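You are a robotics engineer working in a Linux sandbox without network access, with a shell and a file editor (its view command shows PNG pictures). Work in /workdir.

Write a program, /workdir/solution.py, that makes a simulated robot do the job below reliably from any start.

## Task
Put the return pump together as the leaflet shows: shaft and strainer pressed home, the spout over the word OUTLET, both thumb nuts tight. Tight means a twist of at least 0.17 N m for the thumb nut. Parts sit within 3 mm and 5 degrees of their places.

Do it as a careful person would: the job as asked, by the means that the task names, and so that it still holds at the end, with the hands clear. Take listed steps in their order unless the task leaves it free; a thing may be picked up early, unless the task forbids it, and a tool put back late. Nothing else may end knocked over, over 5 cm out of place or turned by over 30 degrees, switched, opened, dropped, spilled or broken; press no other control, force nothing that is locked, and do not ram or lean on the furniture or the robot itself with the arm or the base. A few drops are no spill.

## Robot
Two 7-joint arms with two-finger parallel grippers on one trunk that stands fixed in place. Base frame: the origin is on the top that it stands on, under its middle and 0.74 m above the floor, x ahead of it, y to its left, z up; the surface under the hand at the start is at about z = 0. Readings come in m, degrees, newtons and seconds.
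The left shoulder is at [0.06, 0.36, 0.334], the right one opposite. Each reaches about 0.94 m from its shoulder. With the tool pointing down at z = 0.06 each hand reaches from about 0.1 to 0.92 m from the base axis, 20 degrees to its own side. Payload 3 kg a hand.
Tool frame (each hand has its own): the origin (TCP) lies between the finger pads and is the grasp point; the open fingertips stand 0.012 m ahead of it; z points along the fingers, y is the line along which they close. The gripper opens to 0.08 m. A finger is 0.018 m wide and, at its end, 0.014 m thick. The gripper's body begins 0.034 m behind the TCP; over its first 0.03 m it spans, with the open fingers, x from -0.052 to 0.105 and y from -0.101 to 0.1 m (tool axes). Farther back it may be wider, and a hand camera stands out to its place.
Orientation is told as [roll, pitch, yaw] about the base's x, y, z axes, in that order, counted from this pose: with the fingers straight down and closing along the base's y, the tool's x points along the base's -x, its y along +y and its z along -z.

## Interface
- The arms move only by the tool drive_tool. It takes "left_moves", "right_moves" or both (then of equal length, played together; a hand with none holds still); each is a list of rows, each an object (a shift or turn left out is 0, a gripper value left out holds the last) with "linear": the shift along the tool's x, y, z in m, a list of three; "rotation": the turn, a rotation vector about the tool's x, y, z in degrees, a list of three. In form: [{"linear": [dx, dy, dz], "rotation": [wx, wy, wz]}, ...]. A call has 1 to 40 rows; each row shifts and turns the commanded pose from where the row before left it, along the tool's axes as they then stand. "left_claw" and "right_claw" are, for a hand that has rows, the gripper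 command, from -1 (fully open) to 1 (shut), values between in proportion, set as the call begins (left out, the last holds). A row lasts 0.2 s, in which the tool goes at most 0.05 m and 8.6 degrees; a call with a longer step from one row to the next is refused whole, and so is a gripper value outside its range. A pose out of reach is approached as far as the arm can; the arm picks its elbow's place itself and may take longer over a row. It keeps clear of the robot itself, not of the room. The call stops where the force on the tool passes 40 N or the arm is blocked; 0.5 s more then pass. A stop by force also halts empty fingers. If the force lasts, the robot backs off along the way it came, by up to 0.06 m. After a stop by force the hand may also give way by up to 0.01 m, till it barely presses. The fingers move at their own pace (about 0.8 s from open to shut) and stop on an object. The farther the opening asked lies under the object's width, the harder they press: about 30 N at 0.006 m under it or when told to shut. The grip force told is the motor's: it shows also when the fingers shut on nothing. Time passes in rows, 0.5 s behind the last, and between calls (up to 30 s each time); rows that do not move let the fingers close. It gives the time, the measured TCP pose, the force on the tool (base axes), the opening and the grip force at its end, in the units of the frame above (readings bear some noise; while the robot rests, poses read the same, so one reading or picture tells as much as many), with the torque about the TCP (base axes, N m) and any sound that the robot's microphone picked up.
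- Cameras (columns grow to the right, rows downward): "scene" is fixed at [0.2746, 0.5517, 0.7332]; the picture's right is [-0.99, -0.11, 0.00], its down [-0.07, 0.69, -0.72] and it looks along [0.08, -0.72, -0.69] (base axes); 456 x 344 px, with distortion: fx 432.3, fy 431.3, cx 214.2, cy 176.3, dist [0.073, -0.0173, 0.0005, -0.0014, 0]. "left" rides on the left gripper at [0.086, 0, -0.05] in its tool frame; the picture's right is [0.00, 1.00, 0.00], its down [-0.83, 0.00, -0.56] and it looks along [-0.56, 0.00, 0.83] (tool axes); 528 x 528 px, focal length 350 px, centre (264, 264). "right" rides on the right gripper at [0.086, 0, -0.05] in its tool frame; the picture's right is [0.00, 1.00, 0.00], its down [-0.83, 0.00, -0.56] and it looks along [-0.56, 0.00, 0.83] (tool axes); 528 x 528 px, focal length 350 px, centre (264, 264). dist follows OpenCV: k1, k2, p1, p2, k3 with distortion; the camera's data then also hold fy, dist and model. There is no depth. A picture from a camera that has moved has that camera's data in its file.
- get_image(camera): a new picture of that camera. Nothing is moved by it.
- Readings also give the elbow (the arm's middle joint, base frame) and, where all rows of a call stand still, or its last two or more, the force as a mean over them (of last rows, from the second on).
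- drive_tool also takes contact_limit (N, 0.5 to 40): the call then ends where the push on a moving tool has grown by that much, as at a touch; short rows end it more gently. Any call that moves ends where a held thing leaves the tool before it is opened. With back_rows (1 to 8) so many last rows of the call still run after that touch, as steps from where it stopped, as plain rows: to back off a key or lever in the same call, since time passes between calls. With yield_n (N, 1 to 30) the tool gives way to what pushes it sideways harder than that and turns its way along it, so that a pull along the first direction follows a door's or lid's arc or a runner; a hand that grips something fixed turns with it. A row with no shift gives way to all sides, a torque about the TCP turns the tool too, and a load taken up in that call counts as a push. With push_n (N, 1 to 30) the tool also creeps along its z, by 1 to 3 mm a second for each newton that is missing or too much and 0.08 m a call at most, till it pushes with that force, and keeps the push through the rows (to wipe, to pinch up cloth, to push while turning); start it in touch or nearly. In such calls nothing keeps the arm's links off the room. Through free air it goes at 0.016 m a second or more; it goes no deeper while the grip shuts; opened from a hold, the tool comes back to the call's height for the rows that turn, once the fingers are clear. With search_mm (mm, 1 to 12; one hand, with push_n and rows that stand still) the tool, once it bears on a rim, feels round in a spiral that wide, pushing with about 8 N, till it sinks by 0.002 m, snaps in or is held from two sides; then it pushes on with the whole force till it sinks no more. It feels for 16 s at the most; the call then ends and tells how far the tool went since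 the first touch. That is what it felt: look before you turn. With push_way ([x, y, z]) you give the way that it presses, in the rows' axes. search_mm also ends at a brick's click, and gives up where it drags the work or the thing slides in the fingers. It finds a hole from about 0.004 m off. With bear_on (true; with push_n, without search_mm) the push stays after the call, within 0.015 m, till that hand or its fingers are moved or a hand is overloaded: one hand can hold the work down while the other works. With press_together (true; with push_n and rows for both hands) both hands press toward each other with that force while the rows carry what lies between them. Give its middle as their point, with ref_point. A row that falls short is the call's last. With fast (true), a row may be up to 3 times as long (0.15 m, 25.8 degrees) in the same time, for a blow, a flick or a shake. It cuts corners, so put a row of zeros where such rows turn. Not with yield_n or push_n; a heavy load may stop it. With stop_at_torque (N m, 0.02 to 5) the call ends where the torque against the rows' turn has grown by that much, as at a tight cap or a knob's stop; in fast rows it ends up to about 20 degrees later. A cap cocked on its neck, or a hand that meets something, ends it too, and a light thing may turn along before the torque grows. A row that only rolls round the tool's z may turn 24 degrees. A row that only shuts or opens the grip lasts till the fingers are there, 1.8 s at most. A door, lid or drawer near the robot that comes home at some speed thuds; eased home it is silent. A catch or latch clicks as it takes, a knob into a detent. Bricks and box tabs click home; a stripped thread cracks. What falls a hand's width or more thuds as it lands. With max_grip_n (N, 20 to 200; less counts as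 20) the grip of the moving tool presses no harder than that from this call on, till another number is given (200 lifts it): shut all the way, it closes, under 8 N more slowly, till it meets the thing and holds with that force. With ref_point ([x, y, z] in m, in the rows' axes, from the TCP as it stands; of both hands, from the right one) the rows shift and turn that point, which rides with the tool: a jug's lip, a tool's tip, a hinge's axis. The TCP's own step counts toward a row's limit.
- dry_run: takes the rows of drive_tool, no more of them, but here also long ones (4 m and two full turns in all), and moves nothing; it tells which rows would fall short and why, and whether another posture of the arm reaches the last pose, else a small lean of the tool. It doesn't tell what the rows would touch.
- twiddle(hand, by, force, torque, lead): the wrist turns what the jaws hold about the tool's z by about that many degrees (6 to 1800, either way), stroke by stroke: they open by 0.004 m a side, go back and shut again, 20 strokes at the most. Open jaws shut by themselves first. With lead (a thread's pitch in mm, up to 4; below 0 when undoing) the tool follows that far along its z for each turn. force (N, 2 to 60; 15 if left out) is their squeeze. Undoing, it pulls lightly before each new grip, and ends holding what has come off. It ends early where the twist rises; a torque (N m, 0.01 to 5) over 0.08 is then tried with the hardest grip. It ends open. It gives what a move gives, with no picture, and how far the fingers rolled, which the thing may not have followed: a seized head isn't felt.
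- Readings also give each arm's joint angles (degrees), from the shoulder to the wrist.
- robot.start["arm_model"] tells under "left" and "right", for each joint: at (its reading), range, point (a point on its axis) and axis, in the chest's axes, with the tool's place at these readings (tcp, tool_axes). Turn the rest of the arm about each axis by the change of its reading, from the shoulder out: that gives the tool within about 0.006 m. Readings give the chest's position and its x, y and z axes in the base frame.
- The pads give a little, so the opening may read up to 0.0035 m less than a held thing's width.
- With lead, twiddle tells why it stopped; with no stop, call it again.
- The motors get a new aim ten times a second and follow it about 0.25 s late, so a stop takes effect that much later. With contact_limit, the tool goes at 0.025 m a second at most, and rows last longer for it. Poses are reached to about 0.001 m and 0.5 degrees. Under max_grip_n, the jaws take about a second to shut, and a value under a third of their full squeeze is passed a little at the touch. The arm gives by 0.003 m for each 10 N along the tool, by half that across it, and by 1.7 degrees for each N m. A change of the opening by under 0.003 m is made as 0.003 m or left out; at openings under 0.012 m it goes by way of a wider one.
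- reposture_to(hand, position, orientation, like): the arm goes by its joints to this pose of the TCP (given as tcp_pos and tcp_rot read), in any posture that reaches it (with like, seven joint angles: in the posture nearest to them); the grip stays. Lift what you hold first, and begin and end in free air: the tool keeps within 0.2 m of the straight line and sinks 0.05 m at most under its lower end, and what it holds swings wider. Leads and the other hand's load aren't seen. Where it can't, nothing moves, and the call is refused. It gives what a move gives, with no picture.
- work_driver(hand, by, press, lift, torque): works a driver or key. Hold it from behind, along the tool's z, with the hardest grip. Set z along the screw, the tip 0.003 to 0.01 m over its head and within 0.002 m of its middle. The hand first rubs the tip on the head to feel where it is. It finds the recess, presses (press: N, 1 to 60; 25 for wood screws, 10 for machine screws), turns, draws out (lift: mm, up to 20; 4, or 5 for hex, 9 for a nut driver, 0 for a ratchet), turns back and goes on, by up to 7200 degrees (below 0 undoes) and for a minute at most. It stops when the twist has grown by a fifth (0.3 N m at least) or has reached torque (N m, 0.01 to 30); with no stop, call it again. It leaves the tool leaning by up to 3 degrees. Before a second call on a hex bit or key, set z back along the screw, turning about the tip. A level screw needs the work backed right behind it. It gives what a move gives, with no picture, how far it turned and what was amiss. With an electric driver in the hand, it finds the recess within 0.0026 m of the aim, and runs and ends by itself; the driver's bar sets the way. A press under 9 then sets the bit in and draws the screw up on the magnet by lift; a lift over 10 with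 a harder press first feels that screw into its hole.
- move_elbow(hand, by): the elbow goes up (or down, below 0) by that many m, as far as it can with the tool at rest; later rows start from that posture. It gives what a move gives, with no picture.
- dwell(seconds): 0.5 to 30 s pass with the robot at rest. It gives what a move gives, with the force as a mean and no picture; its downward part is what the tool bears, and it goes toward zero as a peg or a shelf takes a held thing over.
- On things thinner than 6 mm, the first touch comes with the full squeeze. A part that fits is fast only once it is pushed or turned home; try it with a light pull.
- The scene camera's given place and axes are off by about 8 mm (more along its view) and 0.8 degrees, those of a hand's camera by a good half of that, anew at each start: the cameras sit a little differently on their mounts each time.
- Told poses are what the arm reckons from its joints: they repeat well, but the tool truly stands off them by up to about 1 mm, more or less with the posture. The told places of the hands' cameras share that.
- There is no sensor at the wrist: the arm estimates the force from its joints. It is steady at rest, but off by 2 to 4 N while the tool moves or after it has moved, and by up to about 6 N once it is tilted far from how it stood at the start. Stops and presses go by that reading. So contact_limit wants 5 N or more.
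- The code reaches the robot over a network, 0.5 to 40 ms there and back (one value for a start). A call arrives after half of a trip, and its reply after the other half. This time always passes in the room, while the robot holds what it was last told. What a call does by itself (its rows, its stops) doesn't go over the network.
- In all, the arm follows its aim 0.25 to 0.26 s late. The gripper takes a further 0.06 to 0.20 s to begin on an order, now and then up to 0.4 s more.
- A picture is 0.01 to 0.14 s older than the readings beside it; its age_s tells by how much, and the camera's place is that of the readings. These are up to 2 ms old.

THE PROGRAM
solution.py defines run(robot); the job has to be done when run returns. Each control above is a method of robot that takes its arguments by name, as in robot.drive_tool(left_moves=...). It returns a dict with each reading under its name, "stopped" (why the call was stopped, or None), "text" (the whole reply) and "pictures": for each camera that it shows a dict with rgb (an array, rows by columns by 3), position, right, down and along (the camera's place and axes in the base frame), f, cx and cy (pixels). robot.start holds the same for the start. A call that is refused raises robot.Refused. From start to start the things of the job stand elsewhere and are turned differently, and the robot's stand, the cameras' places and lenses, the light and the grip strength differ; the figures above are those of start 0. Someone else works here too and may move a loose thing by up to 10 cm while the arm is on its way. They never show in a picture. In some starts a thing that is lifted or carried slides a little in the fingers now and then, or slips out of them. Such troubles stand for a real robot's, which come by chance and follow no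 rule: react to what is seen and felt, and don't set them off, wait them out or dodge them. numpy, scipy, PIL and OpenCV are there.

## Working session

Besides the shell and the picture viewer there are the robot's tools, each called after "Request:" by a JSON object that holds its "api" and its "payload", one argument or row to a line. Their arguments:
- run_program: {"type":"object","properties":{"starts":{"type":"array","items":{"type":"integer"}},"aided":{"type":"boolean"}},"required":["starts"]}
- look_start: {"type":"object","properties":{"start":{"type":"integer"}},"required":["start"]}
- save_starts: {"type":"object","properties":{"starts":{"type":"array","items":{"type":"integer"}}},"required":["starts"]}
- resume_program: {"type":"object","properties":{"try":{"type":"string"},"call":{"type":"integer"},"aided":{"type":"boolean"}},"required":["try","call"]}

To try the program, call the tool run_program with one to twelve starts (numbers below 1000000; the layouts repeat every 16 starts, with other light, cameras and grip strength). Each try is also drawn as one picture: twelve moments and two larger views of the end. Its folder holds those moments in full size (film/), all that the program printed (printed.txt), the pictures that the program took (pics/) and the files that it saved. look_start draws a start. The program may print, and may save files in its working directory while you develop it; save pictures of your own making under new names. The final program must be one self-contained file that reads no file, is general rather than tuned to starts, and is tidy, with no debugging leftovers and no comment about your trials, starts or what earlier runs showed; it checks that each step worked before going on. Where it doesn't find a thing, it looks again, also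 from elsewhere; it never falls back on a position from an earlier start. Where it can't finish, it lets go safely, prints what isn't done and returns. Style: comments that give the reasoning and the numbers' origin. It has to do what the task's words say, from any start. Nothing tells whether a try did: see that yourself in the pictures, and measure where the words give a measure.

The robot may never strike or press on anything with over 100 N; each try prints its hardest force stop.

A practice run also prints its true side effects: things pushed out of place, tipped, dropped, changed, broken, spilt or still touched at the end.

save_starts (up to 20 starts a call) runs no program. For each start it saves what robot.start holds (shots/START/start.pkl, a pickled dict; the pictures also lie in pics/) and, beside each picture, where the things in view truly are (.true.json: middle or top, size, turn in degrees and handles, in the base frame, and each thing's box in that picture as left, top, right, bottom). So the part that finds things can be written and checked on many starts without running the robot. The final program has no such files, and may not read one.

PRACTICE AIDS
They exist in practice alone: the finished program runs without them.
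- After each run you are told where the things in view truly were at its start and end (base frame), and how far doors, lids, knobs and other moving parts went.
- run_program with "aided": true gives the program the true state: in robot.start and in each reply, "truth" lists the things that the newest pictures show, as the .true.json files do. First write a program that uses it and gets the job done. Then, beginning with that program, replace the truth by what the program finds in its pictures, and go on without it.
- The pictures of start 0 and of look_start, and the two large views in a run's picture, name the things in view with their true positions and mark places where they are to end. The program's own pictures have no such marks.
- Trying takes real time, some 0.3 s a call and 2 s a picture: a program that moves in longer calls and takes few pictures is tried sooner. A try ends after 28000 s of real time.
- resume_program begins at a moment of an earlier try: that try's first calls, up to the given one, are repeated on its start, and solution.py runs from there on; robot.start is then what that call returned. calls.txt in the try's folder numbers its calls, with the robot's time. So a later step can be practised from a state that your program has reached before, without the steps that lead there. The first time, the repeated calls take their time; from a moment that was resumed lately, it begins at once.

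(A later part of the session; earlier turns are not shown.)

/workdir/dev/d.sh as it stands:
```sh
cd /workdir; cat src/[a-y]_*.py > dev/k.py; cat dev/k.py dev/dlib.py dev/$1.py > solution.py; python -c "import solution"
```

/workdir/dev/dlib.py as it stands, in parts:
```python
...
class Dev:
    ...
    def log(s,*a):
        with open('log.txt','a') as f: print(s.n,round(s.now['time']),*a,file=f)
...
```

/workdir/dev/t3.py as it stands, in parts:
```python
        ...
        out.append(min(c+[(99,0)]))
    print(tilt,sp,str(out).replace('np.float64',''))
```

```bash
cd /workdir
cut -c1-230 runs/037_start7/log.txt | sed 's/np.float64//g' | head -135
```

```text
91 127   refit shaft 0.99 est [394.6 405.2  49.4] tilt 0.0 | true-est [ 1.4 -0.2  1.6] tilt 0 z [0.01, 0.092] shot 17
91 127   spot shaft est [394.6 405.2  49.4] tilt 0.0 | true-est [ 1.4 -0.2  1.6] tilt 0 z [0.01, 0.092]
91 127   refit seal ring 0.93 est [372.2 314.9  19.4] tilt 0.0 | true-est [0.8 0.1 1.6] tilt 0 z [0.019, 0.023] shot 17
91 127   spot seal ring est [372.2 314.9  19.4] tilt 0.0 | true-est [0.8 0.1 1.6] tilt 0 z [0.019, 0.023]
91 127   spot cover est [189.1 -33.7  21.1] tilt 0.0 | true-est [ 0.9  0.7 -0.1] tilt 0 z [0.0, 0.042]
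91 127   spot impeller est [279.1 237.9  33. ] tilt 0.0 | true-est [0.9 0.1 0. ] tilt 0 z [0.0, 0.066]
91 127   spot strainer est [278.7 -51.6  17.4] tilt 90.1 | true-est [1.3 0.6 0.6] tilt 90 z [-0.005, 0.042]
91 127   spot first thumb nut est [ 249.4 -134.1   12.6] tilt 90.7 | true-est [0.6 0.1 0.4] tilt 90 z [0.0, 0.025]
91 127   spot second thumb nut est [161.1  81.8  13.2] tilt 89.7 | true-est [ 0.9  1.2 -0.2] tilt 90 z [0.0, 0.025]
91 127 CHECKPOINT look cpu 36
91 127 PLAN shaft [394.6 405.2  49.4] ((1.5), 'left', 'tilt', 15, 'camera up', 'w', 6, '', array([289.2,  79.1,  29. ]))
99 170   refit shaft 0.92 est [395.1 405.1  49.4] tilt 0.0 | true-est [ 0.9 -0.1  1.6] tilt 0 z [0.01, 0.092] shot 18
99 170   refit seal ring 0.96 est [372.7 314.7  19.4] tilt 0.0 | true-est [0.3 0.3 1.6] tilt 0 z [0.019, 0.023] shot 18
102 171   refit shaft 0.91 est [395.3 404.8  49.4] tilt 0.0 | true-est [0.7 0.2 1.6] tilt 0 z [0.01, 0.092] shot 19
114 190   inhand 1 0.96 est [287.3  81.5 164.1] tilt 6.7 | true-est [ 1.7 -2.5  6.9] tilt 0 z [0.13, 0.212] moved(tool) [-3.9 -0.5  4.6] [ 0.2 -6.8  0.1] pump [-0.1  0.6  0.1] shot 20
116 192   inhand 1 0.99 est [289.   78.9 138.4] tilt 1.3 | true-est [ 2.  -2.9 10.6] tilt 7 z [0.108, 0.19] moved(tool) [-2.8  0.1  3.8] [ 0.  -1.2  0. ] pump [0.3 0.7 0.1] shot 21
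117 193     enter left [293.2  72.5 185.3] F ('inst', [-0.1, 0.4, 1.2]) gap 0.0048   
118 197     enter left [293.7  72.1 137.5] F [0.0, -0.77, -0.1] gap 0.0048   
119 201     enter left [294.3  72.  125.2] F [-0.85, -0.34, -0.03] gap 0.0048   
120 202     enter left [294.3  72.  125.2] F [-0.89, -0.37, -0.03] gap 0.0048   
120 202   ENTER True level 36.1 off [ 0.6 -0.7]
121 203     press left [294.2  71.8 124. ] F [-1.08, -0.54, 0.1] gap 0.0048   
122 205     press left [294.   71.9 123.2] F [-1.16, -0.28, 0.85] gap 0.0048   
123 206     press left [294.2  71.9 122.1] F [-1.03, -0.49, 0.84] gap 0.0048   
124 207     press left [294.3  72.  120.9] F [-1.22, -0.58, 0.78] gap 0.0048   
125 209     press left [294.  72. 120.] F [-1.18, -0.5, 0.52] gap 0.0048   
126 210     press left [294.1  72.  119. ] F [-1.0, -0.1, 0.58] gap 0.0048   
127 211     press left [294.2  71.8 117.9] F [-1.15, -0.11, 0.48] gap 0.0048   
128 213     press left [294.1  72.  116.7] F [-1.0, -0.05, 0.36] gap 0.0048   
129 214     press left [294.1  72.  115.8] F [-1.0, -0.49, 0.02] gap 0.0048   
130 216     press left [294.1  72.  114.9] F [-0.81, -0.28, -0.4] gap 0.0048   
131 217     press left [294.3  71.6 114.1] F [-0.52, -0.66, 0.28] gap 0.0048   
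131 217   PRESS True level 25.0
135 220   onpump shaft 1 0.86 [ 0.2 -0.2  0.1] est [288.5  78.3  70.1] tilt 1.1 | true-est [ 2.5 -2.3  1.9] tilt 6 z [0.031, 0.113] shot 22
135 220 CHECKPOINT 0 cpu 40
135 220 PLAN impeller [279.1 237.9  33. ] ((1.2), 'right', 'tilt', 0, 'camera up', 'w', 38, '', array([289.2,  79.1,  43. ]))
146 245   refit impeller 0.69 est [278.8 237.6  33. ] tilt 0.0 | true-est [ 1.2  0.4 -0. ] tilt 0 z [0.0, 0.066] shot 23
149 246   refit impeller 0.69 est [279.2 237.4  33.1] tilt 0.0 | true-est [ 0.8  0.6 -0.1] tilt 0 z [0.0, 0.066] shot 24
163 266   inhand 1 0.49 est [288.9  79.4 171.7] tilt 0.2 | true-est [1.1 0.6 0.3] tilt 0 z [0.138, 0.205] moved(tool) [-0.6  0.5 -0.1] [ 0.1  0.  -0. ] pump [ 0.2 -0.1  0.4] shot 25
165 268   inhand 1 0.4 est [289.3  78.6 156.3] tilt 0.3 | true-est [ 0.7  0.4 -0.3] tilt 0 z [0.123, 0.189] moved(tool) [-0.  -0.1 -0. ] [-0.1 -0.1 -0. ] pump [0.2 0.1 0.6] shot 26
166 269     enter right [290.3  78.3 180. ] F ('inst', [-1.4, -1.8, 0.1]) gap 0.0364   
167 270     enter right [290.2  78.4 177.4] F [-1.78, -1.41, -0.11] gap 0.0364   
168 272     enter right [290.7  78.2 175.8] F ('inst', [-1.5, -1.0, 1.1]) gap 0.0364 stopped in row 7 (right hand): the force on the tool changed by as much as was asked; the   
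169 273     enter right [290.7  78.2 175.8] F [-1.43, -1.01, 0.97] gap 0.0364   
169 273   ENTER False level 113.8 off [ 0.8 -0.7]
172 275   inhand 1 0.42 est [288.8  79.3 156. ] tilt 0.5 | true-est [ 1.2  0.7 -0. ] tilt 0 z [0.123, 0.189] moved(tool) [-0.   0.2  0.1] [ 0.1  0.1 -0. ] pump [-0.   0.2  0.4] shot 27
173 276     enter right [289.5  79.2 179.1] F ('inst', [-1.6, -1.3, 0.9]) gap 0.0364   
174 278     enter right [289.6  79.1 176.7] F [-1.29, -1.67, 1.28] gap 0.0364   
175 281     enter right [290.6  80.3 167.6] F ('inst', [-0.7, -1.4, 2.6]) gap 0.0364 stopped in row 14 (right hand): the force on the tool changed by as much as was asked; the  
176 282     enter right [290.6  80.2 167.6] F [-0.64, -1.28, 1.84] gap 0.0364   
176 282   ENTER True level 105.7 off [0.6 1.2]
177 284     press right [291.5  80.8 166.7] F [-0.72, -0.97, 9.17] gap 0.0364   
178 286     press right [291.3  81.1 160.9] F [-0.77, -0.74, 8.9] gap 0.0364   
179 289     press right [291.2  80.6 156.3] F [-0.69, -0.36, 9.53] gap 0.0364   
180 291     press right [291.6  80.9 151.3] F [-1.38, -1.02, 9.08] gap 0.0364   
181 293     press right [291.2  80.9 146.8] F [-1.36, -1.01, 8.83] gap 0.0364   
182 295     press right [291.   80.5 144.6] F [-3.88, -4.35, 16.95] gap 0.0364   
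183 297     press right [290.8  80.1 136.8] F [0.51, -1.7, 8.87] gap 0.0363   
184 299     press right [290.7  80.2 132.1] F [-0.26, -2.07, 8.73] gap 0.0363   
185 301     press right [290.7  80.2 126.6] F [0.13, -1.19, 9.16] gap 0.0363   
186 304     press right [290.7  80.1 121.6] F [0.34, -1.45, 8.88] gap 0.0363   
187 306     press right [290.5  80.2 117.3] F [-0.58, -0.67, 9.3] gap 0.0363   
188 308     press right [290.7  80.  111.7] F [-0.47, 0.13, 9.69] gap 0.0363   
189 309     press right [290.7  79.7 110.5] F [-0.46, 0.05, 9.6] gap 0.0363   
190 311     press right [290.6  80.5 109.5] F [-1.97, -1.39, 9.52] gap 0.0363   
191 312     press right [290.7  80.2 108.5] F [-1.58, -1.12, 9.46] gap 0.0363   
192 313     press right [290.6  80.1 107.7] F [-1.78, -1.05, 9.17] gap 0.0363   
193 315     press right [290.7  80.2 106.4] F [-1.55, -1.17, 9.04] gap 0.0363   
194 316     press right [290.5  80.1 105.6] F [-1.54, -1.16, 8.89] gap 0.0363   
195 318     press right [290.5  80.1 104.6] F [-1.54, -1.77, 8.77] gap 0.0363   
195 318   PRESS True level 42.7
199 322   onpump impeller 1 0.97 [ 0.2  0.5 -0.4] est [289.6  78.7  75.1] tilt 0.3 | true-est [ 0.4  1.3 -0.1] tilt 1 z [0.042, 0.109] shot 28
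199 322 CHECKPOINT 1 cpu 46
199 322 PLAN seal ring [372.2 314.9  19.4] ((2.9), 'right', 'tilt', 0, 'camera up', 'w', 5, '', array([289.2,  79.1, 112.5]))
206 337   refit seal ring 0.94 est [372.1 314.5  20.1] tilt 0.0 | true-est [0.9 0.5 0.9] tilt 0 z [0.019, 0.023] shot 29
209 339   refit seal ring 0.98 est [372.1 314.4  20.4] tilt 0.0 | true-est [0.9 0.6 0.6] tilt 0 z [0.019, 0.023] shot 30
225 362   inhand 1 0.9 est [289.5  78.1 150.9] tilt 0.2 | true-est [0.5 0.9 1.1] tilt 0 z [0.15, 0.154] moved(tool) [ 0.5 -0.2  0.4] [-0.1 -0.   0. ] pump [0.2 0.  0.4] shot 31
227 363   inhand 1 0.89 est [289.8  78.2 127.9] tilt 0.3 | true-est [0.2 0.8 1.1] tilt 0 z [0.127, 0.131] moved(tool) [ 0.5 -0.2 -0.3] [-0.   0.2  0. ] pump [ 0.1 -0.2  0.5] shot 32
228 364     enter right [315.1  79.5 129.4] F ('inst', [0.6, -2.6, 1.0]) gap 0.0046   
229 366     enter right [315.3  79.6 127.6] F [0.79, -2.17, 1.25] gap 0.0046   
230 368     enter right [315.2  79.4 123.3] F [1.45, -2.79, 1.33] gap 0.0046   
231 369     enter right [315.2  79.4 123.3] F [1.44, -2.79, 1.34] gap 0.0046   
231 369   ENTER True level 113.1 off [ 0.2 -0.4]
235 372   onpump seal ring 1 0.87 [0.9 0.  0.3] est [289.2  78.2  85.8] tilt 0.4 | true-est [0.8 0.8 0.2] tilt 0 z [0.084, 0.088] shot 33
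235 372 CHECKPOINT 2 cpu 52
235 372 PLAN cover [189.1 -33.7  21.1] ((1.0), 'left', 'tilt', 15, 'camera up', 'w', 29, '', array([289.2,  79.1,  87.5]))
245 392   refit cover 0.88 est [189.3 -32.7  21.1] tilt 0.0 | true-est [ 0.7 -0.3 -0.1] tilt 0 z [0.0, 0.042] shot 34
245 392   refit first thumb nut 0.75 est [ 248.8 -133.6   12.7] tilt 89.3 | true-est [ 1.2 -0.4  0.3] tilt 90 z [0.0, 0.025] shot 34
245 392   refit strainer 0.92 est [279.  -50.3  17. ] tilt 90.4 | true-est [ 1.  -0.7  1. ] tilt 90 z [-0.005, 0.042] shot 34
248 393   refit cover 0.86 est [189.2 -32.7  21.1] tilt 0.0 | true-est [ 0.8 -0.3 -0.1] tilt 0 z [0.0, 0.042] shot 35
263 411   inhand 1 0.78 est [272.9  79.6 158.8] tilt 0.3 | true-est [0.1 0.4 0.2] tilt 0 z [0.138, 0.181] moved(tool) [ 0.5 -0.2  1.2] [ 0.   0.3 -0.3] pump [ 0.3  0.9 -0.1] shot 36
265 413   inhand 1 0.77 est [273.   80.  134.1] tilt 0.3 | true-est [-0.  -0.   0.9] tilt 1 z [0.113, 0.157] moved(tool) [-0.  -0.2  0.2] [-0.1 -0.2 -0.1] pump [ 0.1  1.1 -0.1] shot 37
266 414     enter left [290.3  80.1 148.1] F ('inst', [-0.4, -1.1, 0.2]) gap 0.027   
267 416     enter left [290.1  80.1 145.9] F [-0.35, -1.74, 0.69] gap 0.027   
268 420     enter left [290.3  80.3 129.6] F [-0.2, -1.13, 0.0] gap 0.027   
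269 422     enter left [290.3  80.3 129.6] F [-0.19, -1.11, 0.03] gap 0.027   
269 422   ENTER True level 89.1 off [0.5 0.8]
270 423     press left [290.3  80.1 128.6] F [-0.62, -0.73, 1.19] gap 0.027   
271 424     press left [290.3  79.9 128.5] F [-1.0, -0.28, 3.63] gap 0.027   
271 424   PRESS True level 88.0
275 428   onpump cover 1 0.79 [-1.2  0.6  0.7] est [273.7  80.3 109.1] tilt 0.2 | true-est [ 0.3  0.7 -0.1] tilt 0 z [0.088, 0.13] shot 38
275 428 CHECKPOINT 3 cpu 55
275 428 PLAN first thumb nut [ 249.4 -134.1   12.6] ((0.9), 'left', 'tilt', 90, 'camera up', 'w', 25, 'relay', array([ 206. , -180. ,   12.8]))
279 436   refit first thumb nut 0.81 est [ 249.1 -134.4   12.9] tilt 88.8 | true-est [0.9 0.4 0.1] tilt 90 z [0.0, 0.025] shot 39
282 437   refit first thumb nut 0.77 est [ 249.1 -134.    12.6] tilt 88.8 | true-est [0.9 0.  0.4] tilt 90 z [0.0, 0.025] shot 40
302 464   refit first thumb nut 0.31 est [ 222.7 -178.7   12.7] tilt 89.2 | true-est [-0.7  0.7 -1.7] tilt 77 z [-0.008, 0.029] shot 41
302 464   spot first thumb nut est [ 221.4 -178.7   11.5] tilt 76.6 | true-est [ 0.6  0.7 -0.5] tilt 77 z [-0.008, 0.029]
302 464 PLAN first thumb nut [ 221.4 -178.7   11.5] ((2.3), 'right', 'tilt', 45, 'camera down', 'w', 25, '', array([289.1, 125.1,  98.5]))
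312 486   refit first thumb nut 0.92 est [ 221.3 -179.7   11.4] tilt 76.6 | true-est [ 0.7  1.7 -0.4] tilt 77 z [-0.008, 0.029] shot 42
315 487   refit first thumb nut 0.79 est [ 221.2 -179.3   10.9] tilt 77.0 | true-est [0.8 1.3 0.1] tilt 77 z [-0.008, 0.029] shot 43
333 513   inhand 1 0.21 est [287.5 122.3 160.9] tilt 4.6 | true-est [ 1.5  2.7 15.1] tilt 1 z [0.157, 0.194] moved(tool) [ 6.5  0.  13.5] [-0.  -4.6 -0. ] pump [0.4 0.7 0.6] shot 44
339 526 REFUSED reposture_to reposture_to was refused: it found no way there; nothing moved
340 528 REFUSED reposture_to reposture_to was refused: it found no way there; nothing moved
341 531   inhand 1 0.36 est [290.6 127.  131.3] tilt 0.7 | true-est [-1.6 -2.   0.7] tilt 1 z [0.114, 0.151] moved(tool) [ 1.6  0.1 -1. ] [ 0.   0.7 -0.1] pump [0.3 0.  0.5] shot 45
342 532     enter right [289.6 125.5 138.7] F ('inst', [1.7, -0.6, 0.7]) gap 0.0232   
343 534     enter right [289.4 125.9 136.2] F [0.73, -0.37, 0.52] gap 0.0232   
344 537     enter right [290.7 127.8 128.7] F [1.52, 0.52, 5.37] gap 0.0232 stopped in row 12 (right hand): the force on the tool changed by as much as was asked; the  
345 538     enter right [290.7 127.8 128.7] F [0.9, -1.2, 0.31] gap 0.0232   
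345 538   ENTER True level 97.8 off [1.2 2.4]
345 538   PRESS True level 97.8
348 541 RECOVER <run_path>.Trouble: the right hand did not arrive: out of reach
348 541 PLAN first thumb nut [290.8 127.6 116. ] ((0.9), 'right', 'tilt', 0, 'camera up', 'w', 25, '', array([289.1, 125.1,  98.5]))
356 554   refit first thumb nut 0.0 est [289.  124.5 116.5] tilt 0.4 | true-est [1.  1.5 0.5] tilt 0 z [0.099, 0.135] shot 46
356 554   spot first thumb nut False
359 557   spot first thumb nut False
364 565   spot first thumb nut False
367 569   spot first thumb nut False
412 627   spot first thumb nut False
412 627 RECOVER <run_path>.Trouble: the first thumb nut was not found
416 633   spot first thumb nut False
419 636   spot first thumb nut False
422 641   spot first thumb nut False
460 689   spot first thumb nut False
460 689 RECOVER <run_path>.Trouble: the first thumb nut was not found
464 697   spot first thumb nut est [270.1 173.   18.1] tilt 180.0 | true-est [ 19.9 -47.   98.9] tilt 0 z [0.099, 0.135]
```

```bash
cd /workdir && cut -c1-230 runs/037_start1/log.txt | sed 's/np.float64//g' | sed -n '12,60p'
```

```text
95 165   refit shaft 0.32 est [145.9 252.8  50.4] tilt 0.0 | true-est [0.1 1.2 0.6] tilt 0 z [0.01, 0.092] shot 18
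95 165   refit shaft 0.27 est [147.1 253.5  50.5] tilt 0.0 | true-est [-1.1  0.5  0.5] tilt 0 z [0.01, 0.092] shot 18
95 165   spot shaft False
106 185   refit shaft 1.0 est [146.4 253.4  51.4] tilt 0.0 | true-est [-0.4  0.6 -0.4] tilt 0 z [0.01, 0.092] shot 19
106 185   spot shaft est [146.4 253.4  51.4] tilt 0.0 | true-est [-0.4  0.6 -0.4] tilt 0 z [0.01, 0.092]
106 185 PLAN shaft [146.4 253.4  51.4] ((2.3), 'right', 'tilt', 30, 'camera down', 'w', 6, '', array([290. , -20.4,  29.8]))
116 207   refit shaft 0.27 est [146.4 253.3  51.4] tilt 0.0 | true-est [-0.4  0.7 -0.4] tilt 0 z [0.01, 0.092] shot 20
116 207   refit shaft 0.43 est [146.5 252.9  50.5] tilt 0.0 | true-est [-0.5  1.1  0.5] tilt 0 z [0.01, 0.092] shot 20
116 207   spot shaft False
126 227   refit shaft 1.0 est [146.3 253.4  51.3] tilt 0.0 | true-est [-0.3  0.6 -0.3] tilt 0 z [0.01, 0.092] shot 21
126 227   spot shaft est [146.3 253.4  51.3] tilt 0.0 | true-est [-0.3  0.6 -0.3] tilt 0 z [0.01, 0.092]
126 227 PLAN shaft [146.3 253.4  51.3] ((2.3), 'right', 'tilt', 30, 'camera down', 'w', 6, '', array([290. , -20.4,  29.8]))
136 248   refit shaft 0.25 est [147.4 253.1  51.3] tilt 0.0 | true-est [-1.4  0.9 -0.3] tilt 0 z [0.01, 0.092] shot 22
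136 248   refit shaft 0.27 est [147.3 253.3  50.6] tilt 0.0 | true-est [-1.3  0.7  0.4] tilt 0 z [0.01, 0.092] shot 22
136 248   spot shaft False
146 268   refit shaft 1.0 est [146.4 253.1  51.3] tilt 0.0 | true-est [-0.4  0.9 -0.3] tilt 0 z [0.01, 0.092] shot 23
146 268   spot shaft est [146.4 253.1  51.3] tilt 0.0 | true-est [-0.4  0.9 -0.3] tilt 0 z [0.01, 0.092]
146 268 PLAN shaft [146.4 253.1  51.3] ((2.3), 'right', 'tilt', 30, 'camera down', 'w', 6, '', array([290. , -20.4,  29.8]))
156 289   refit shaft 0.41 est [146.6 252.7  51.3] tilt 0.0 | true-est [-0.6  1.3 -0.3] tilt 0 z [0.01, 0.092] shot 24
159 290   refit shaft 0.42 est [146.5 252.9  51.3] tilt 0.0 | true-est [-0.5  1.1 -0.3] tilt 0 z [0.01, 0.092] shot 25
170 308   inhand 1 0.0 est [290.7 -19.7 171.1] tilt 0.3 | true-est [-0.7  0.7 -1.1] tilt 0 z [0.129, 0.211] moved(tool) [-0.2 -0.4 -0.4] [ 0.1  0.  -0.1] pump [1.5 0.2 0.3] shot 26
180 322   inhand own 0.0 est [290.9 -19.5 143.2] tilt 0.8 | true-est [-0.9  0.5 -0.2] tilt 0 z [0.102, 0.184]
180 322   inhand 2 0.25 est [288.2 -17.8 142.1] tilt 2.1 | true-est [ 1.8 -1.2  0.9] tilt 0 z [0.102, 0.184] moved(tool) [-1.2 -0.4  2.3] [ 0.   2.1 -0.1] pump [1.4 0.1 0.6] shot 28
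185 325   inhand own 0.09 est [301.7 -26.5 148.4] tilt 1.6 | true-est [-11.7   7.5  -5.4] tilt 0 z [0.102, 0.184]
185 325   inhand 2 0.25 est [288.1 -17.8 142.3] tilt 2.1 | true-est [ 1.9 -1.2  0.7] tilt 0 z [0.102, 0.184] moved(tool) [-1.3 -0.2  2.3] [-0.   2.1  0. ] pump [1.4 0.1 0.6] shot 30
190 328   inhand own 0.08 est [301.7 -26.6 148.6] tilt 1.4 | true-est [-11.7   7.6  -5.6] tilt 0 z [0.102, 0.184]
190 328   inhand 2 0.26 est [288.3 -17.9 142.3] tilt 2.0 | true-est [ 1.7 -1.1  0.7] tilt 0 z [0.102, 0.184] moved(tool) [-1.3 -0.2  2.2] [-0.  2.  0.] pump [1.4 0.1 0.6] shot 32
195 330   inhand own 0.12 est [301.2 -26.3 147.5] tilt 2.5 | true-est [-11.2   7.3  -4.5] tilt 0 z [0.102, 0.184]
195 330   inhand 2 0.25 est [288.2 -17.9 142.3] tilt 2.0 | true-est [ 1.8 -1.1  0.7] tilt 0 z [0.102, 0.184] moved(tool) [-1.2 -0.2  2.2] [-0.   2.   0.1] pump [1.4 0.1 0.6] shot 34
195 330 RECOVER <run_path>.Trouble: it does not go onto its seat
196 332 Traceback (most recent call last):
  File "solution.py", line 1720, in fit_part
    self.mount(part, plan)
    ~~~~~~~~~~^^^^^^^^^^^^
  File "solution.py", line 1694, in mount
    raise Trouble("it does not go onto its seat")
<run_path>.Trouble: it does not go onto its seat

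During handling of the above exception, another exception occurred:

Traceback (most recent call last):
  File "solution.py", line 1846, in run
    m.fit_part(p); m.checkpoint(str(k))
    ~~~~~~~~~~^^^
  File "solution.py", line 1724, in fit_part
    self.recover(part)
    ~~~~~~~~~~~~^^^^^^
  File "solution.py", line 1828, in recover
    def recover(s,part): s.log('RECOVER',traceback.format_exc().strip().split('\n')[-1]); return super().recover(part)
```

```bash
cd /workdir && ls && wc -l src/*.py
```

```text
dev
dev_sum.py
pics
runs
shots
solution.py
src
start0
  110 src/a_geom.py
  133 src/b_arm.py
  289 src/c_move.py
  149 src/d_shapes.py
  220 src/e_view.py
  165 src/f_parts.py
  164 src/g_plan.py
  245 src/h_look.py
  117 src/i_carry.py
  135 src/j_fit.py
   47 src/k_screw.py
    2 src/z_run.py
 1776 total
```

```bash
cd /workdir && cat src/a_geom.py src/b_arm.py
```

```text
import copy
import itertools
import re

import cv2
import numpy as np
from scipy.spatial.transform import Rotation

HANDS = ("left", "right")
EX, EY, EZ = np.eye(3)
MM = 0.001


class Trouble(Exception):
    """A step did not work; the text says what was seen or felt."""


# ------------------------------------------------------------------ geometry
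# Poses are 4 x 4 matrices in the base frame, lengths in m, angles in degrees.

POINTING_DOWN = np.diag([-1.0, 1.0, -1.0])  # the tool's axes at [0, 0, 0]


def unit(v):
    return v / np.maximum(np.linalg.norm(v, axis=-1, keepdims=True), 1e-12)


def length(v):
    return np.linalg.norm(v, axis=-1)


def turn(axis, degrees):
    """Rotation matrices about one axis, for one angle or an array of them."""
    angle = np.radians(np.asarray(degrees, float))[..., None, None]
    cross = np.cross(np.eye(3), axis)
    return np.eye(3) + np.sin(angle) * cross + (1 - np.cos(angle)) * (cross @ cross)


def pose(position=(0, 0, 0), axes=np.eye(3)):
    matrix = np.eye(4)
    matrix[:3, :3], matrix[:3, 3] = axes, position
    return matrix


def shifted(matrix, by):
    return pose(matrix[:3, 3] + by, matrix[:3, :3])


def apply(matrix, points):
    return np.asarray(points) @ matrix[:3, :3].T + matrix[:3, 3]


def inverse(matrix):
    return pose(-matrix[:3, :3].T @ matrix[:3, 3], matrix[:3, :3].T)


def rotvec(axes):
    return Rotation.from_matrix(axes).as_rotvec(degrees=True)


def from_rotvec(vector):
    return Rotation.from_rotvec(vector, degrees=True).as_matrix()


def angle_between(a, b):
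    return np.degrees(np.arctan2(length(np.cross(a, b)), np.dot(a, b)))


def heading(v):
    return np.degrees(np.arctan2(v[1], v[0]))


def wrapped(degrees):
    return (degrees + 180) % 360 - 180


def apart(a, b):
    """The distance and the angle between two poses."""
    return length(a[:3, 3] - b[:3, 3]), length(rotvec(a[:3, :3].T @ b[:3, :3]))


def between(a, b, share):
    """The pose that lies this share of the way from a to b."""
    axes = a[:3, :3] @ from_rotvec(share * rotvec(a[:3, :3].T @ b[:3, :3]))
    return pose(a[:3, 3] + share * (b[:3, 3] - a[:3, 3]), axes)


class Convex:
    """An obstacle bounded by planes. Near its edges the distance comes out too small, which is safe."""

    def __init__(self, frame, normals, offsets, top=0.0):
        self.top = top
        self.normals = np.asarray(normals, float) @ frame[:3, :3].T
        self.offsets = np.asarray(offsets, float) + self.normals @ frame[:3, 3]

    @classmethod
    def around(cls, frame, points, more_normals=()):
        """The hull of some points, bounded in 26 directions."""
        normals = [n for n in itertools.product((-1, 0, 1), repeat=3) if any(n)]
        normals = unit(np.array(normals + list(more_normals), float))
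        return cls(frame, normals, (np.asarray(points) @ normals.T).max(0), apply(frame, points)[:, 2].max())

    @classmethod
    def box(cls, frame, low, high):
        return cls.around(frame, list(itertools.product(*zip(low, high))))

    def distance(self, points):
        return (points @ self.normals.T - self.offsets).max(-1)


# ------------------------------------------------------------------ the arms
# Link lengths, read from the joint points in robot.start["arm_model"].
UPPER_ARM, FOREARM, ELBOW_OFFSET, WRIST_OFFSET, WRIST_TO_TCP = 0.316, 0.384, 0.0825, 0.088, 0.207

# Balls that cover an arm: (link, centre in that link's frame, radius), sized from pictures of it.
# Link 0 is the foot, with its origin at the shoulder; link 7 is the tool.
BALLS = [(0, (0, 0, -0.30), 0.085), (0, (-0.07, 0, -0.31), 0.095), (0, (0, 0, -0.23), 0.07),
         (0, (0, 0, -0.16), 0.065), (0, (0, 0, -0.09), 0.07),
         (1, (0, -0.062, 0), 0.068), (1, (0, 0.062, 0), 0.068),
         (2, (0, 0, 0.09), 0.068), (2, (0, 0, 0.16), 0.062), (2, (0, 0, 0.23), 0.062),
         (3, (0, -0.05, 0), 0.062), (3, (0, 0.05, 0), 0.062),
         (5, (0, 0, -0.30), 0.062), (5, (0, 0, -0.23), 0.06), (5, (0, 0.02, -0.16), 0.055),
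         (5, (0, 0.065, -0.11), 0.04), (5, (0, 0.075, -0.06), 0.042), (5, (0, 0.07, 0), 0.055),
         (6, (0, 0, 0), 0.055), (6, (-0.088, 0, -0.03), 0.055), (6, (-0.088, 0, 0.02), 0.052),
         (7, (0, 0, -0.135), 0.05), (7, (-0.04, 0.045, -0.12), 0.033), (7, (-0.04, -0.045, -0.12), 0.033),
         (7, (0, -0.07, -0.068), 0.04), (7, (0, -0.025, -0.068), 0.042),
         (7, (0, 0.025, -0.068), 0.042), (7, (0, 0.07, -0.068), 0.04),
         (7, (-0.036, 0, -0.058), 0.03), (7, (0.052, 0, -0.075), 0.018), (7, (0.092, 0, -0.056), 0.026),
         (7, (0, -0.035, -0.012), 0.026), (7, (0, 0.035, -0.012), 0.026)]
BALL_LINK = np.array([ball[0] for ball in BALLS])
BALL_CENTRE = np.array([ball[1] for ball in BALLS], float)
BALL_RADIUS = np.array([ball[2] for ball in BALLS])
BALL_IS_HAND = (BALL_LINK == 7) & (BALL_CENTRE[:, 2] > -0.1)


def box_skin(low, high, spacing):
    """Points on the faces of a box."""
    ticks = [np.linspace(a, b, int(np.ceil((b - a) / spacing)) + 1) for a, b in zip(low, high)]
    points = np.array(list(itertools.product(*ticks)))
    return points[(np.isclose(points, low) | np.isclose(points, high)).any(1)]


# The gripper's body, the lump on its back and its camera, in the tool's frame.
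HAND_BOXES = [box_skin((-0.022, -0.102, -0.1), (0.022, 0.102, -0.034), 0.018),
              box_skin((-0.052, -0.02, -0.1), (0.03, 0.02, -0.036), 0.018),
              box_skin((0.072, -0.016, -0.075), (0.108, 0.016, -0.036), 0.018)]
HAND_SKIN = np.vstack(HAND_BOXES)


def finger_skin(opening):
    """Points on both fingers: 18 mm wide, 14 mm thick at the tips and 26 mm at the roots."""
    finger = np.vstack([box_skin((-0.009, 0, -0.012), (0.009, 0.014, 0.012), 0.012),
                        box_skin((-0.011, 0.002, -0.034), (0.011, 0.026, -0.022), 0.012)])
    finger = finger + EY * opening / 2
    return np.vstack([finger, finger * (1, -1, 1)])


class Arm:
    """Forward and inverse kinematics of one arm, in the joint angles that the robot tells."""

    def __init__(self, hand, start):
        model = start["arm_model"][hand]
        self.shoulder = np.array(model["point"][0]) + start["chest position"]
        self.low, self.high = np.array(model["range"]).T
        mirror = np.sign(model["axis"][0][2])  # the left arm counts its roll joints the other way
        self.sign = np.array([mirror, 1, mirror, 1, mirror, 1, mirror])

    def frames(self, joints):
        """Axes and origins of links 0 to 7, for rows of joint angles."""
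        q = np.atleast_2d(joints) * self.sign
        axes = [np.broadcast_to(np.eye(3), (len(q), 3, 3))]
        for k in range(7):
            axes.append(axes[-1] @ turn(EY if k % 2 else EZ, q[:, k]))
        shoulder = np.broadcast_to(self.shoulder, (len(q), 3))
        elbow = shoulder + axes[3] @ (ELBOW_OFFSET, 0, UPPER_ARM)
        wrist = elbow + axes[4] @ (-ELBOW_OFFSET, 0, FOREARM)
        tcp = wrist + axes[6] @ (-WRIST_OFFSET, 0, WRIST_TO_TCP)
        return np.stack(axes, 1), np.stack([shoulder] * 3 + [elbow] * 2 + [wrist] * 2 + [tcp], 1)

    def tool(self, joints):
        axes, origins = self.frames(joints)
        return pose(origins[0, 7], axes[0, 7])

    def balls(self, joints):
        axes, origins = self.frames(joints)
        return origins[:, BALL_LINK] + np.einsum("nbij,bj->nbi", axes[:, BALL_LINK], BALL_CENTRE)

    def slack(self, joints):
        """How far each posture is from its nearest joint stop."""
        return np.minimum(joints - self.low, self.high - joints).min(-1)

    def postures(self, tool, step=4.0):
        """Postures that reach a pose: with the last joint fixed, the others follow in closed form."""
        q7 = np.arange(self.low[6], self.high[6], step) * self.sign[6]
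        axes6 = tool[:3, :3] @ turn(EZ, -q7)
        to_shoulder = self.shoulder - (tool[:3, 3] - axes6 @ (-WRIST_OFFSET, 0, WRIST_TO_TCP))
        upper, fore = np.hypot(UPPER_ARM, ELBOW_OFFSET), np.hypot(FOREARM, ELBOW_OFFSET)
        straight = np.arctan2(ELBOW_OFFSET, UPPER_ARM) + np.arctan2(ELBOW_OFFSET, FOREARM)
        found = []
        with np.errstate(invalid="ignore"):
            # The distance from wrist to shoulder sets the elbow's bend.
            cosine = (length(to_shoulder) ** 2 - upper ** 2 - fore ** 2) / (2 * upper * fore)
            q4 = np.degrees(straight + np.arccos(cosine))
            v4 = -turn(EY, -q4) @ (ELBOW_OFFSET, 0, UPPER_ARM) - (-ELBOW_OFFSET, 0, FOREARM)
            v6 = np.einsum("nji,nj->ni", axes6, to_shoulder)
            # That same line, seen from links 4 and 6, sets the two joints between them.
            spread = np.arccos(v4[:, 2] / np.hypot(v6[:, 0], v6[:, 2]))
            for wrist_side in (1, -1):
                q6 = np.degrees(np.arctan2(-v6[:, 0], v6[:, 2]) + wrist_side * spread)
                v5 = np.einsum("nij,nj->ni", turn(EY, q6), v6)
                q5 = np.degrees(np.arctan2(0, v4[:, 0]) - np.arctan2(v5[:, 1], v5[:, 0]))
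                axes3 = axes6 @ turn(EY, -q6) @ turn(EZ, -q5) @ turn(EY, -q4)
                for side in (1, -1):
                    q1 = np.degrees(np.arctan2(side * axes3[:, 1, 2], side * axes3[:, 0, 2]))
                    q2 = side * np.degrees(np.arccos(np.clip(axes3[:, 2, 2], -1, 1)))
                    q3 = np.degrees(np.arctan2(side * axes3[:, 2, 1], -side * axes3[:, 2, 0]))
                    found.append(np.c_[q1, q2, q3, q4, q5, q6, q7])
        joints = np.vstack(found) * self.sign
        joints = joints[np.isfinite(joints).all(1)]
        joints = self.low + (joints - self.low) % 360
        return joints[self.slack(joints) > 0]

    def jacobian(self, joints):
        axes, origins = self.frames(joints)
        about = np.stack([axes[:, k + 1, :, 1 if k % 2 else 2] for k in range(7)], 1) * self.sign[:, None]
        through = origins[:, [0, 0, 0, 4, 5, 5, 7]]
        return np.concatenate([np.cross(about, origins[:, 7:] - through), about], 2).transpose(0, 2, 1)

    def nearby(self, joints, tool):
        """The postures next to the given ones that reach a pose; NaN where there is none."""
        joints = np.atleast_2d(joints).astype(float)
        for _ in range(6):
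            axes, origins = self.frames(joints)
            twist = np.radians(rotvec(tool[:3, :3] @ axes[:, 7].transpose(0, 2, 1)))
            miss = np.c_[tool[:3, 3] - origins[:, 7], twist]
            jacobian = self.jacobian(joints)
            square = jacobian @ jacobian.transpose(0, 2, 1) + 1e-5 * np.eye(6)
            step = jacobian.transpose(0, 2, 1) @ np.linalg.solve(square, miss[..., None])
            joints = joints + np.clip(np.degrees(step[..., 0]), -20, 20)
        joints[length(miss) > 0.002] = np.nan
        return joints
```

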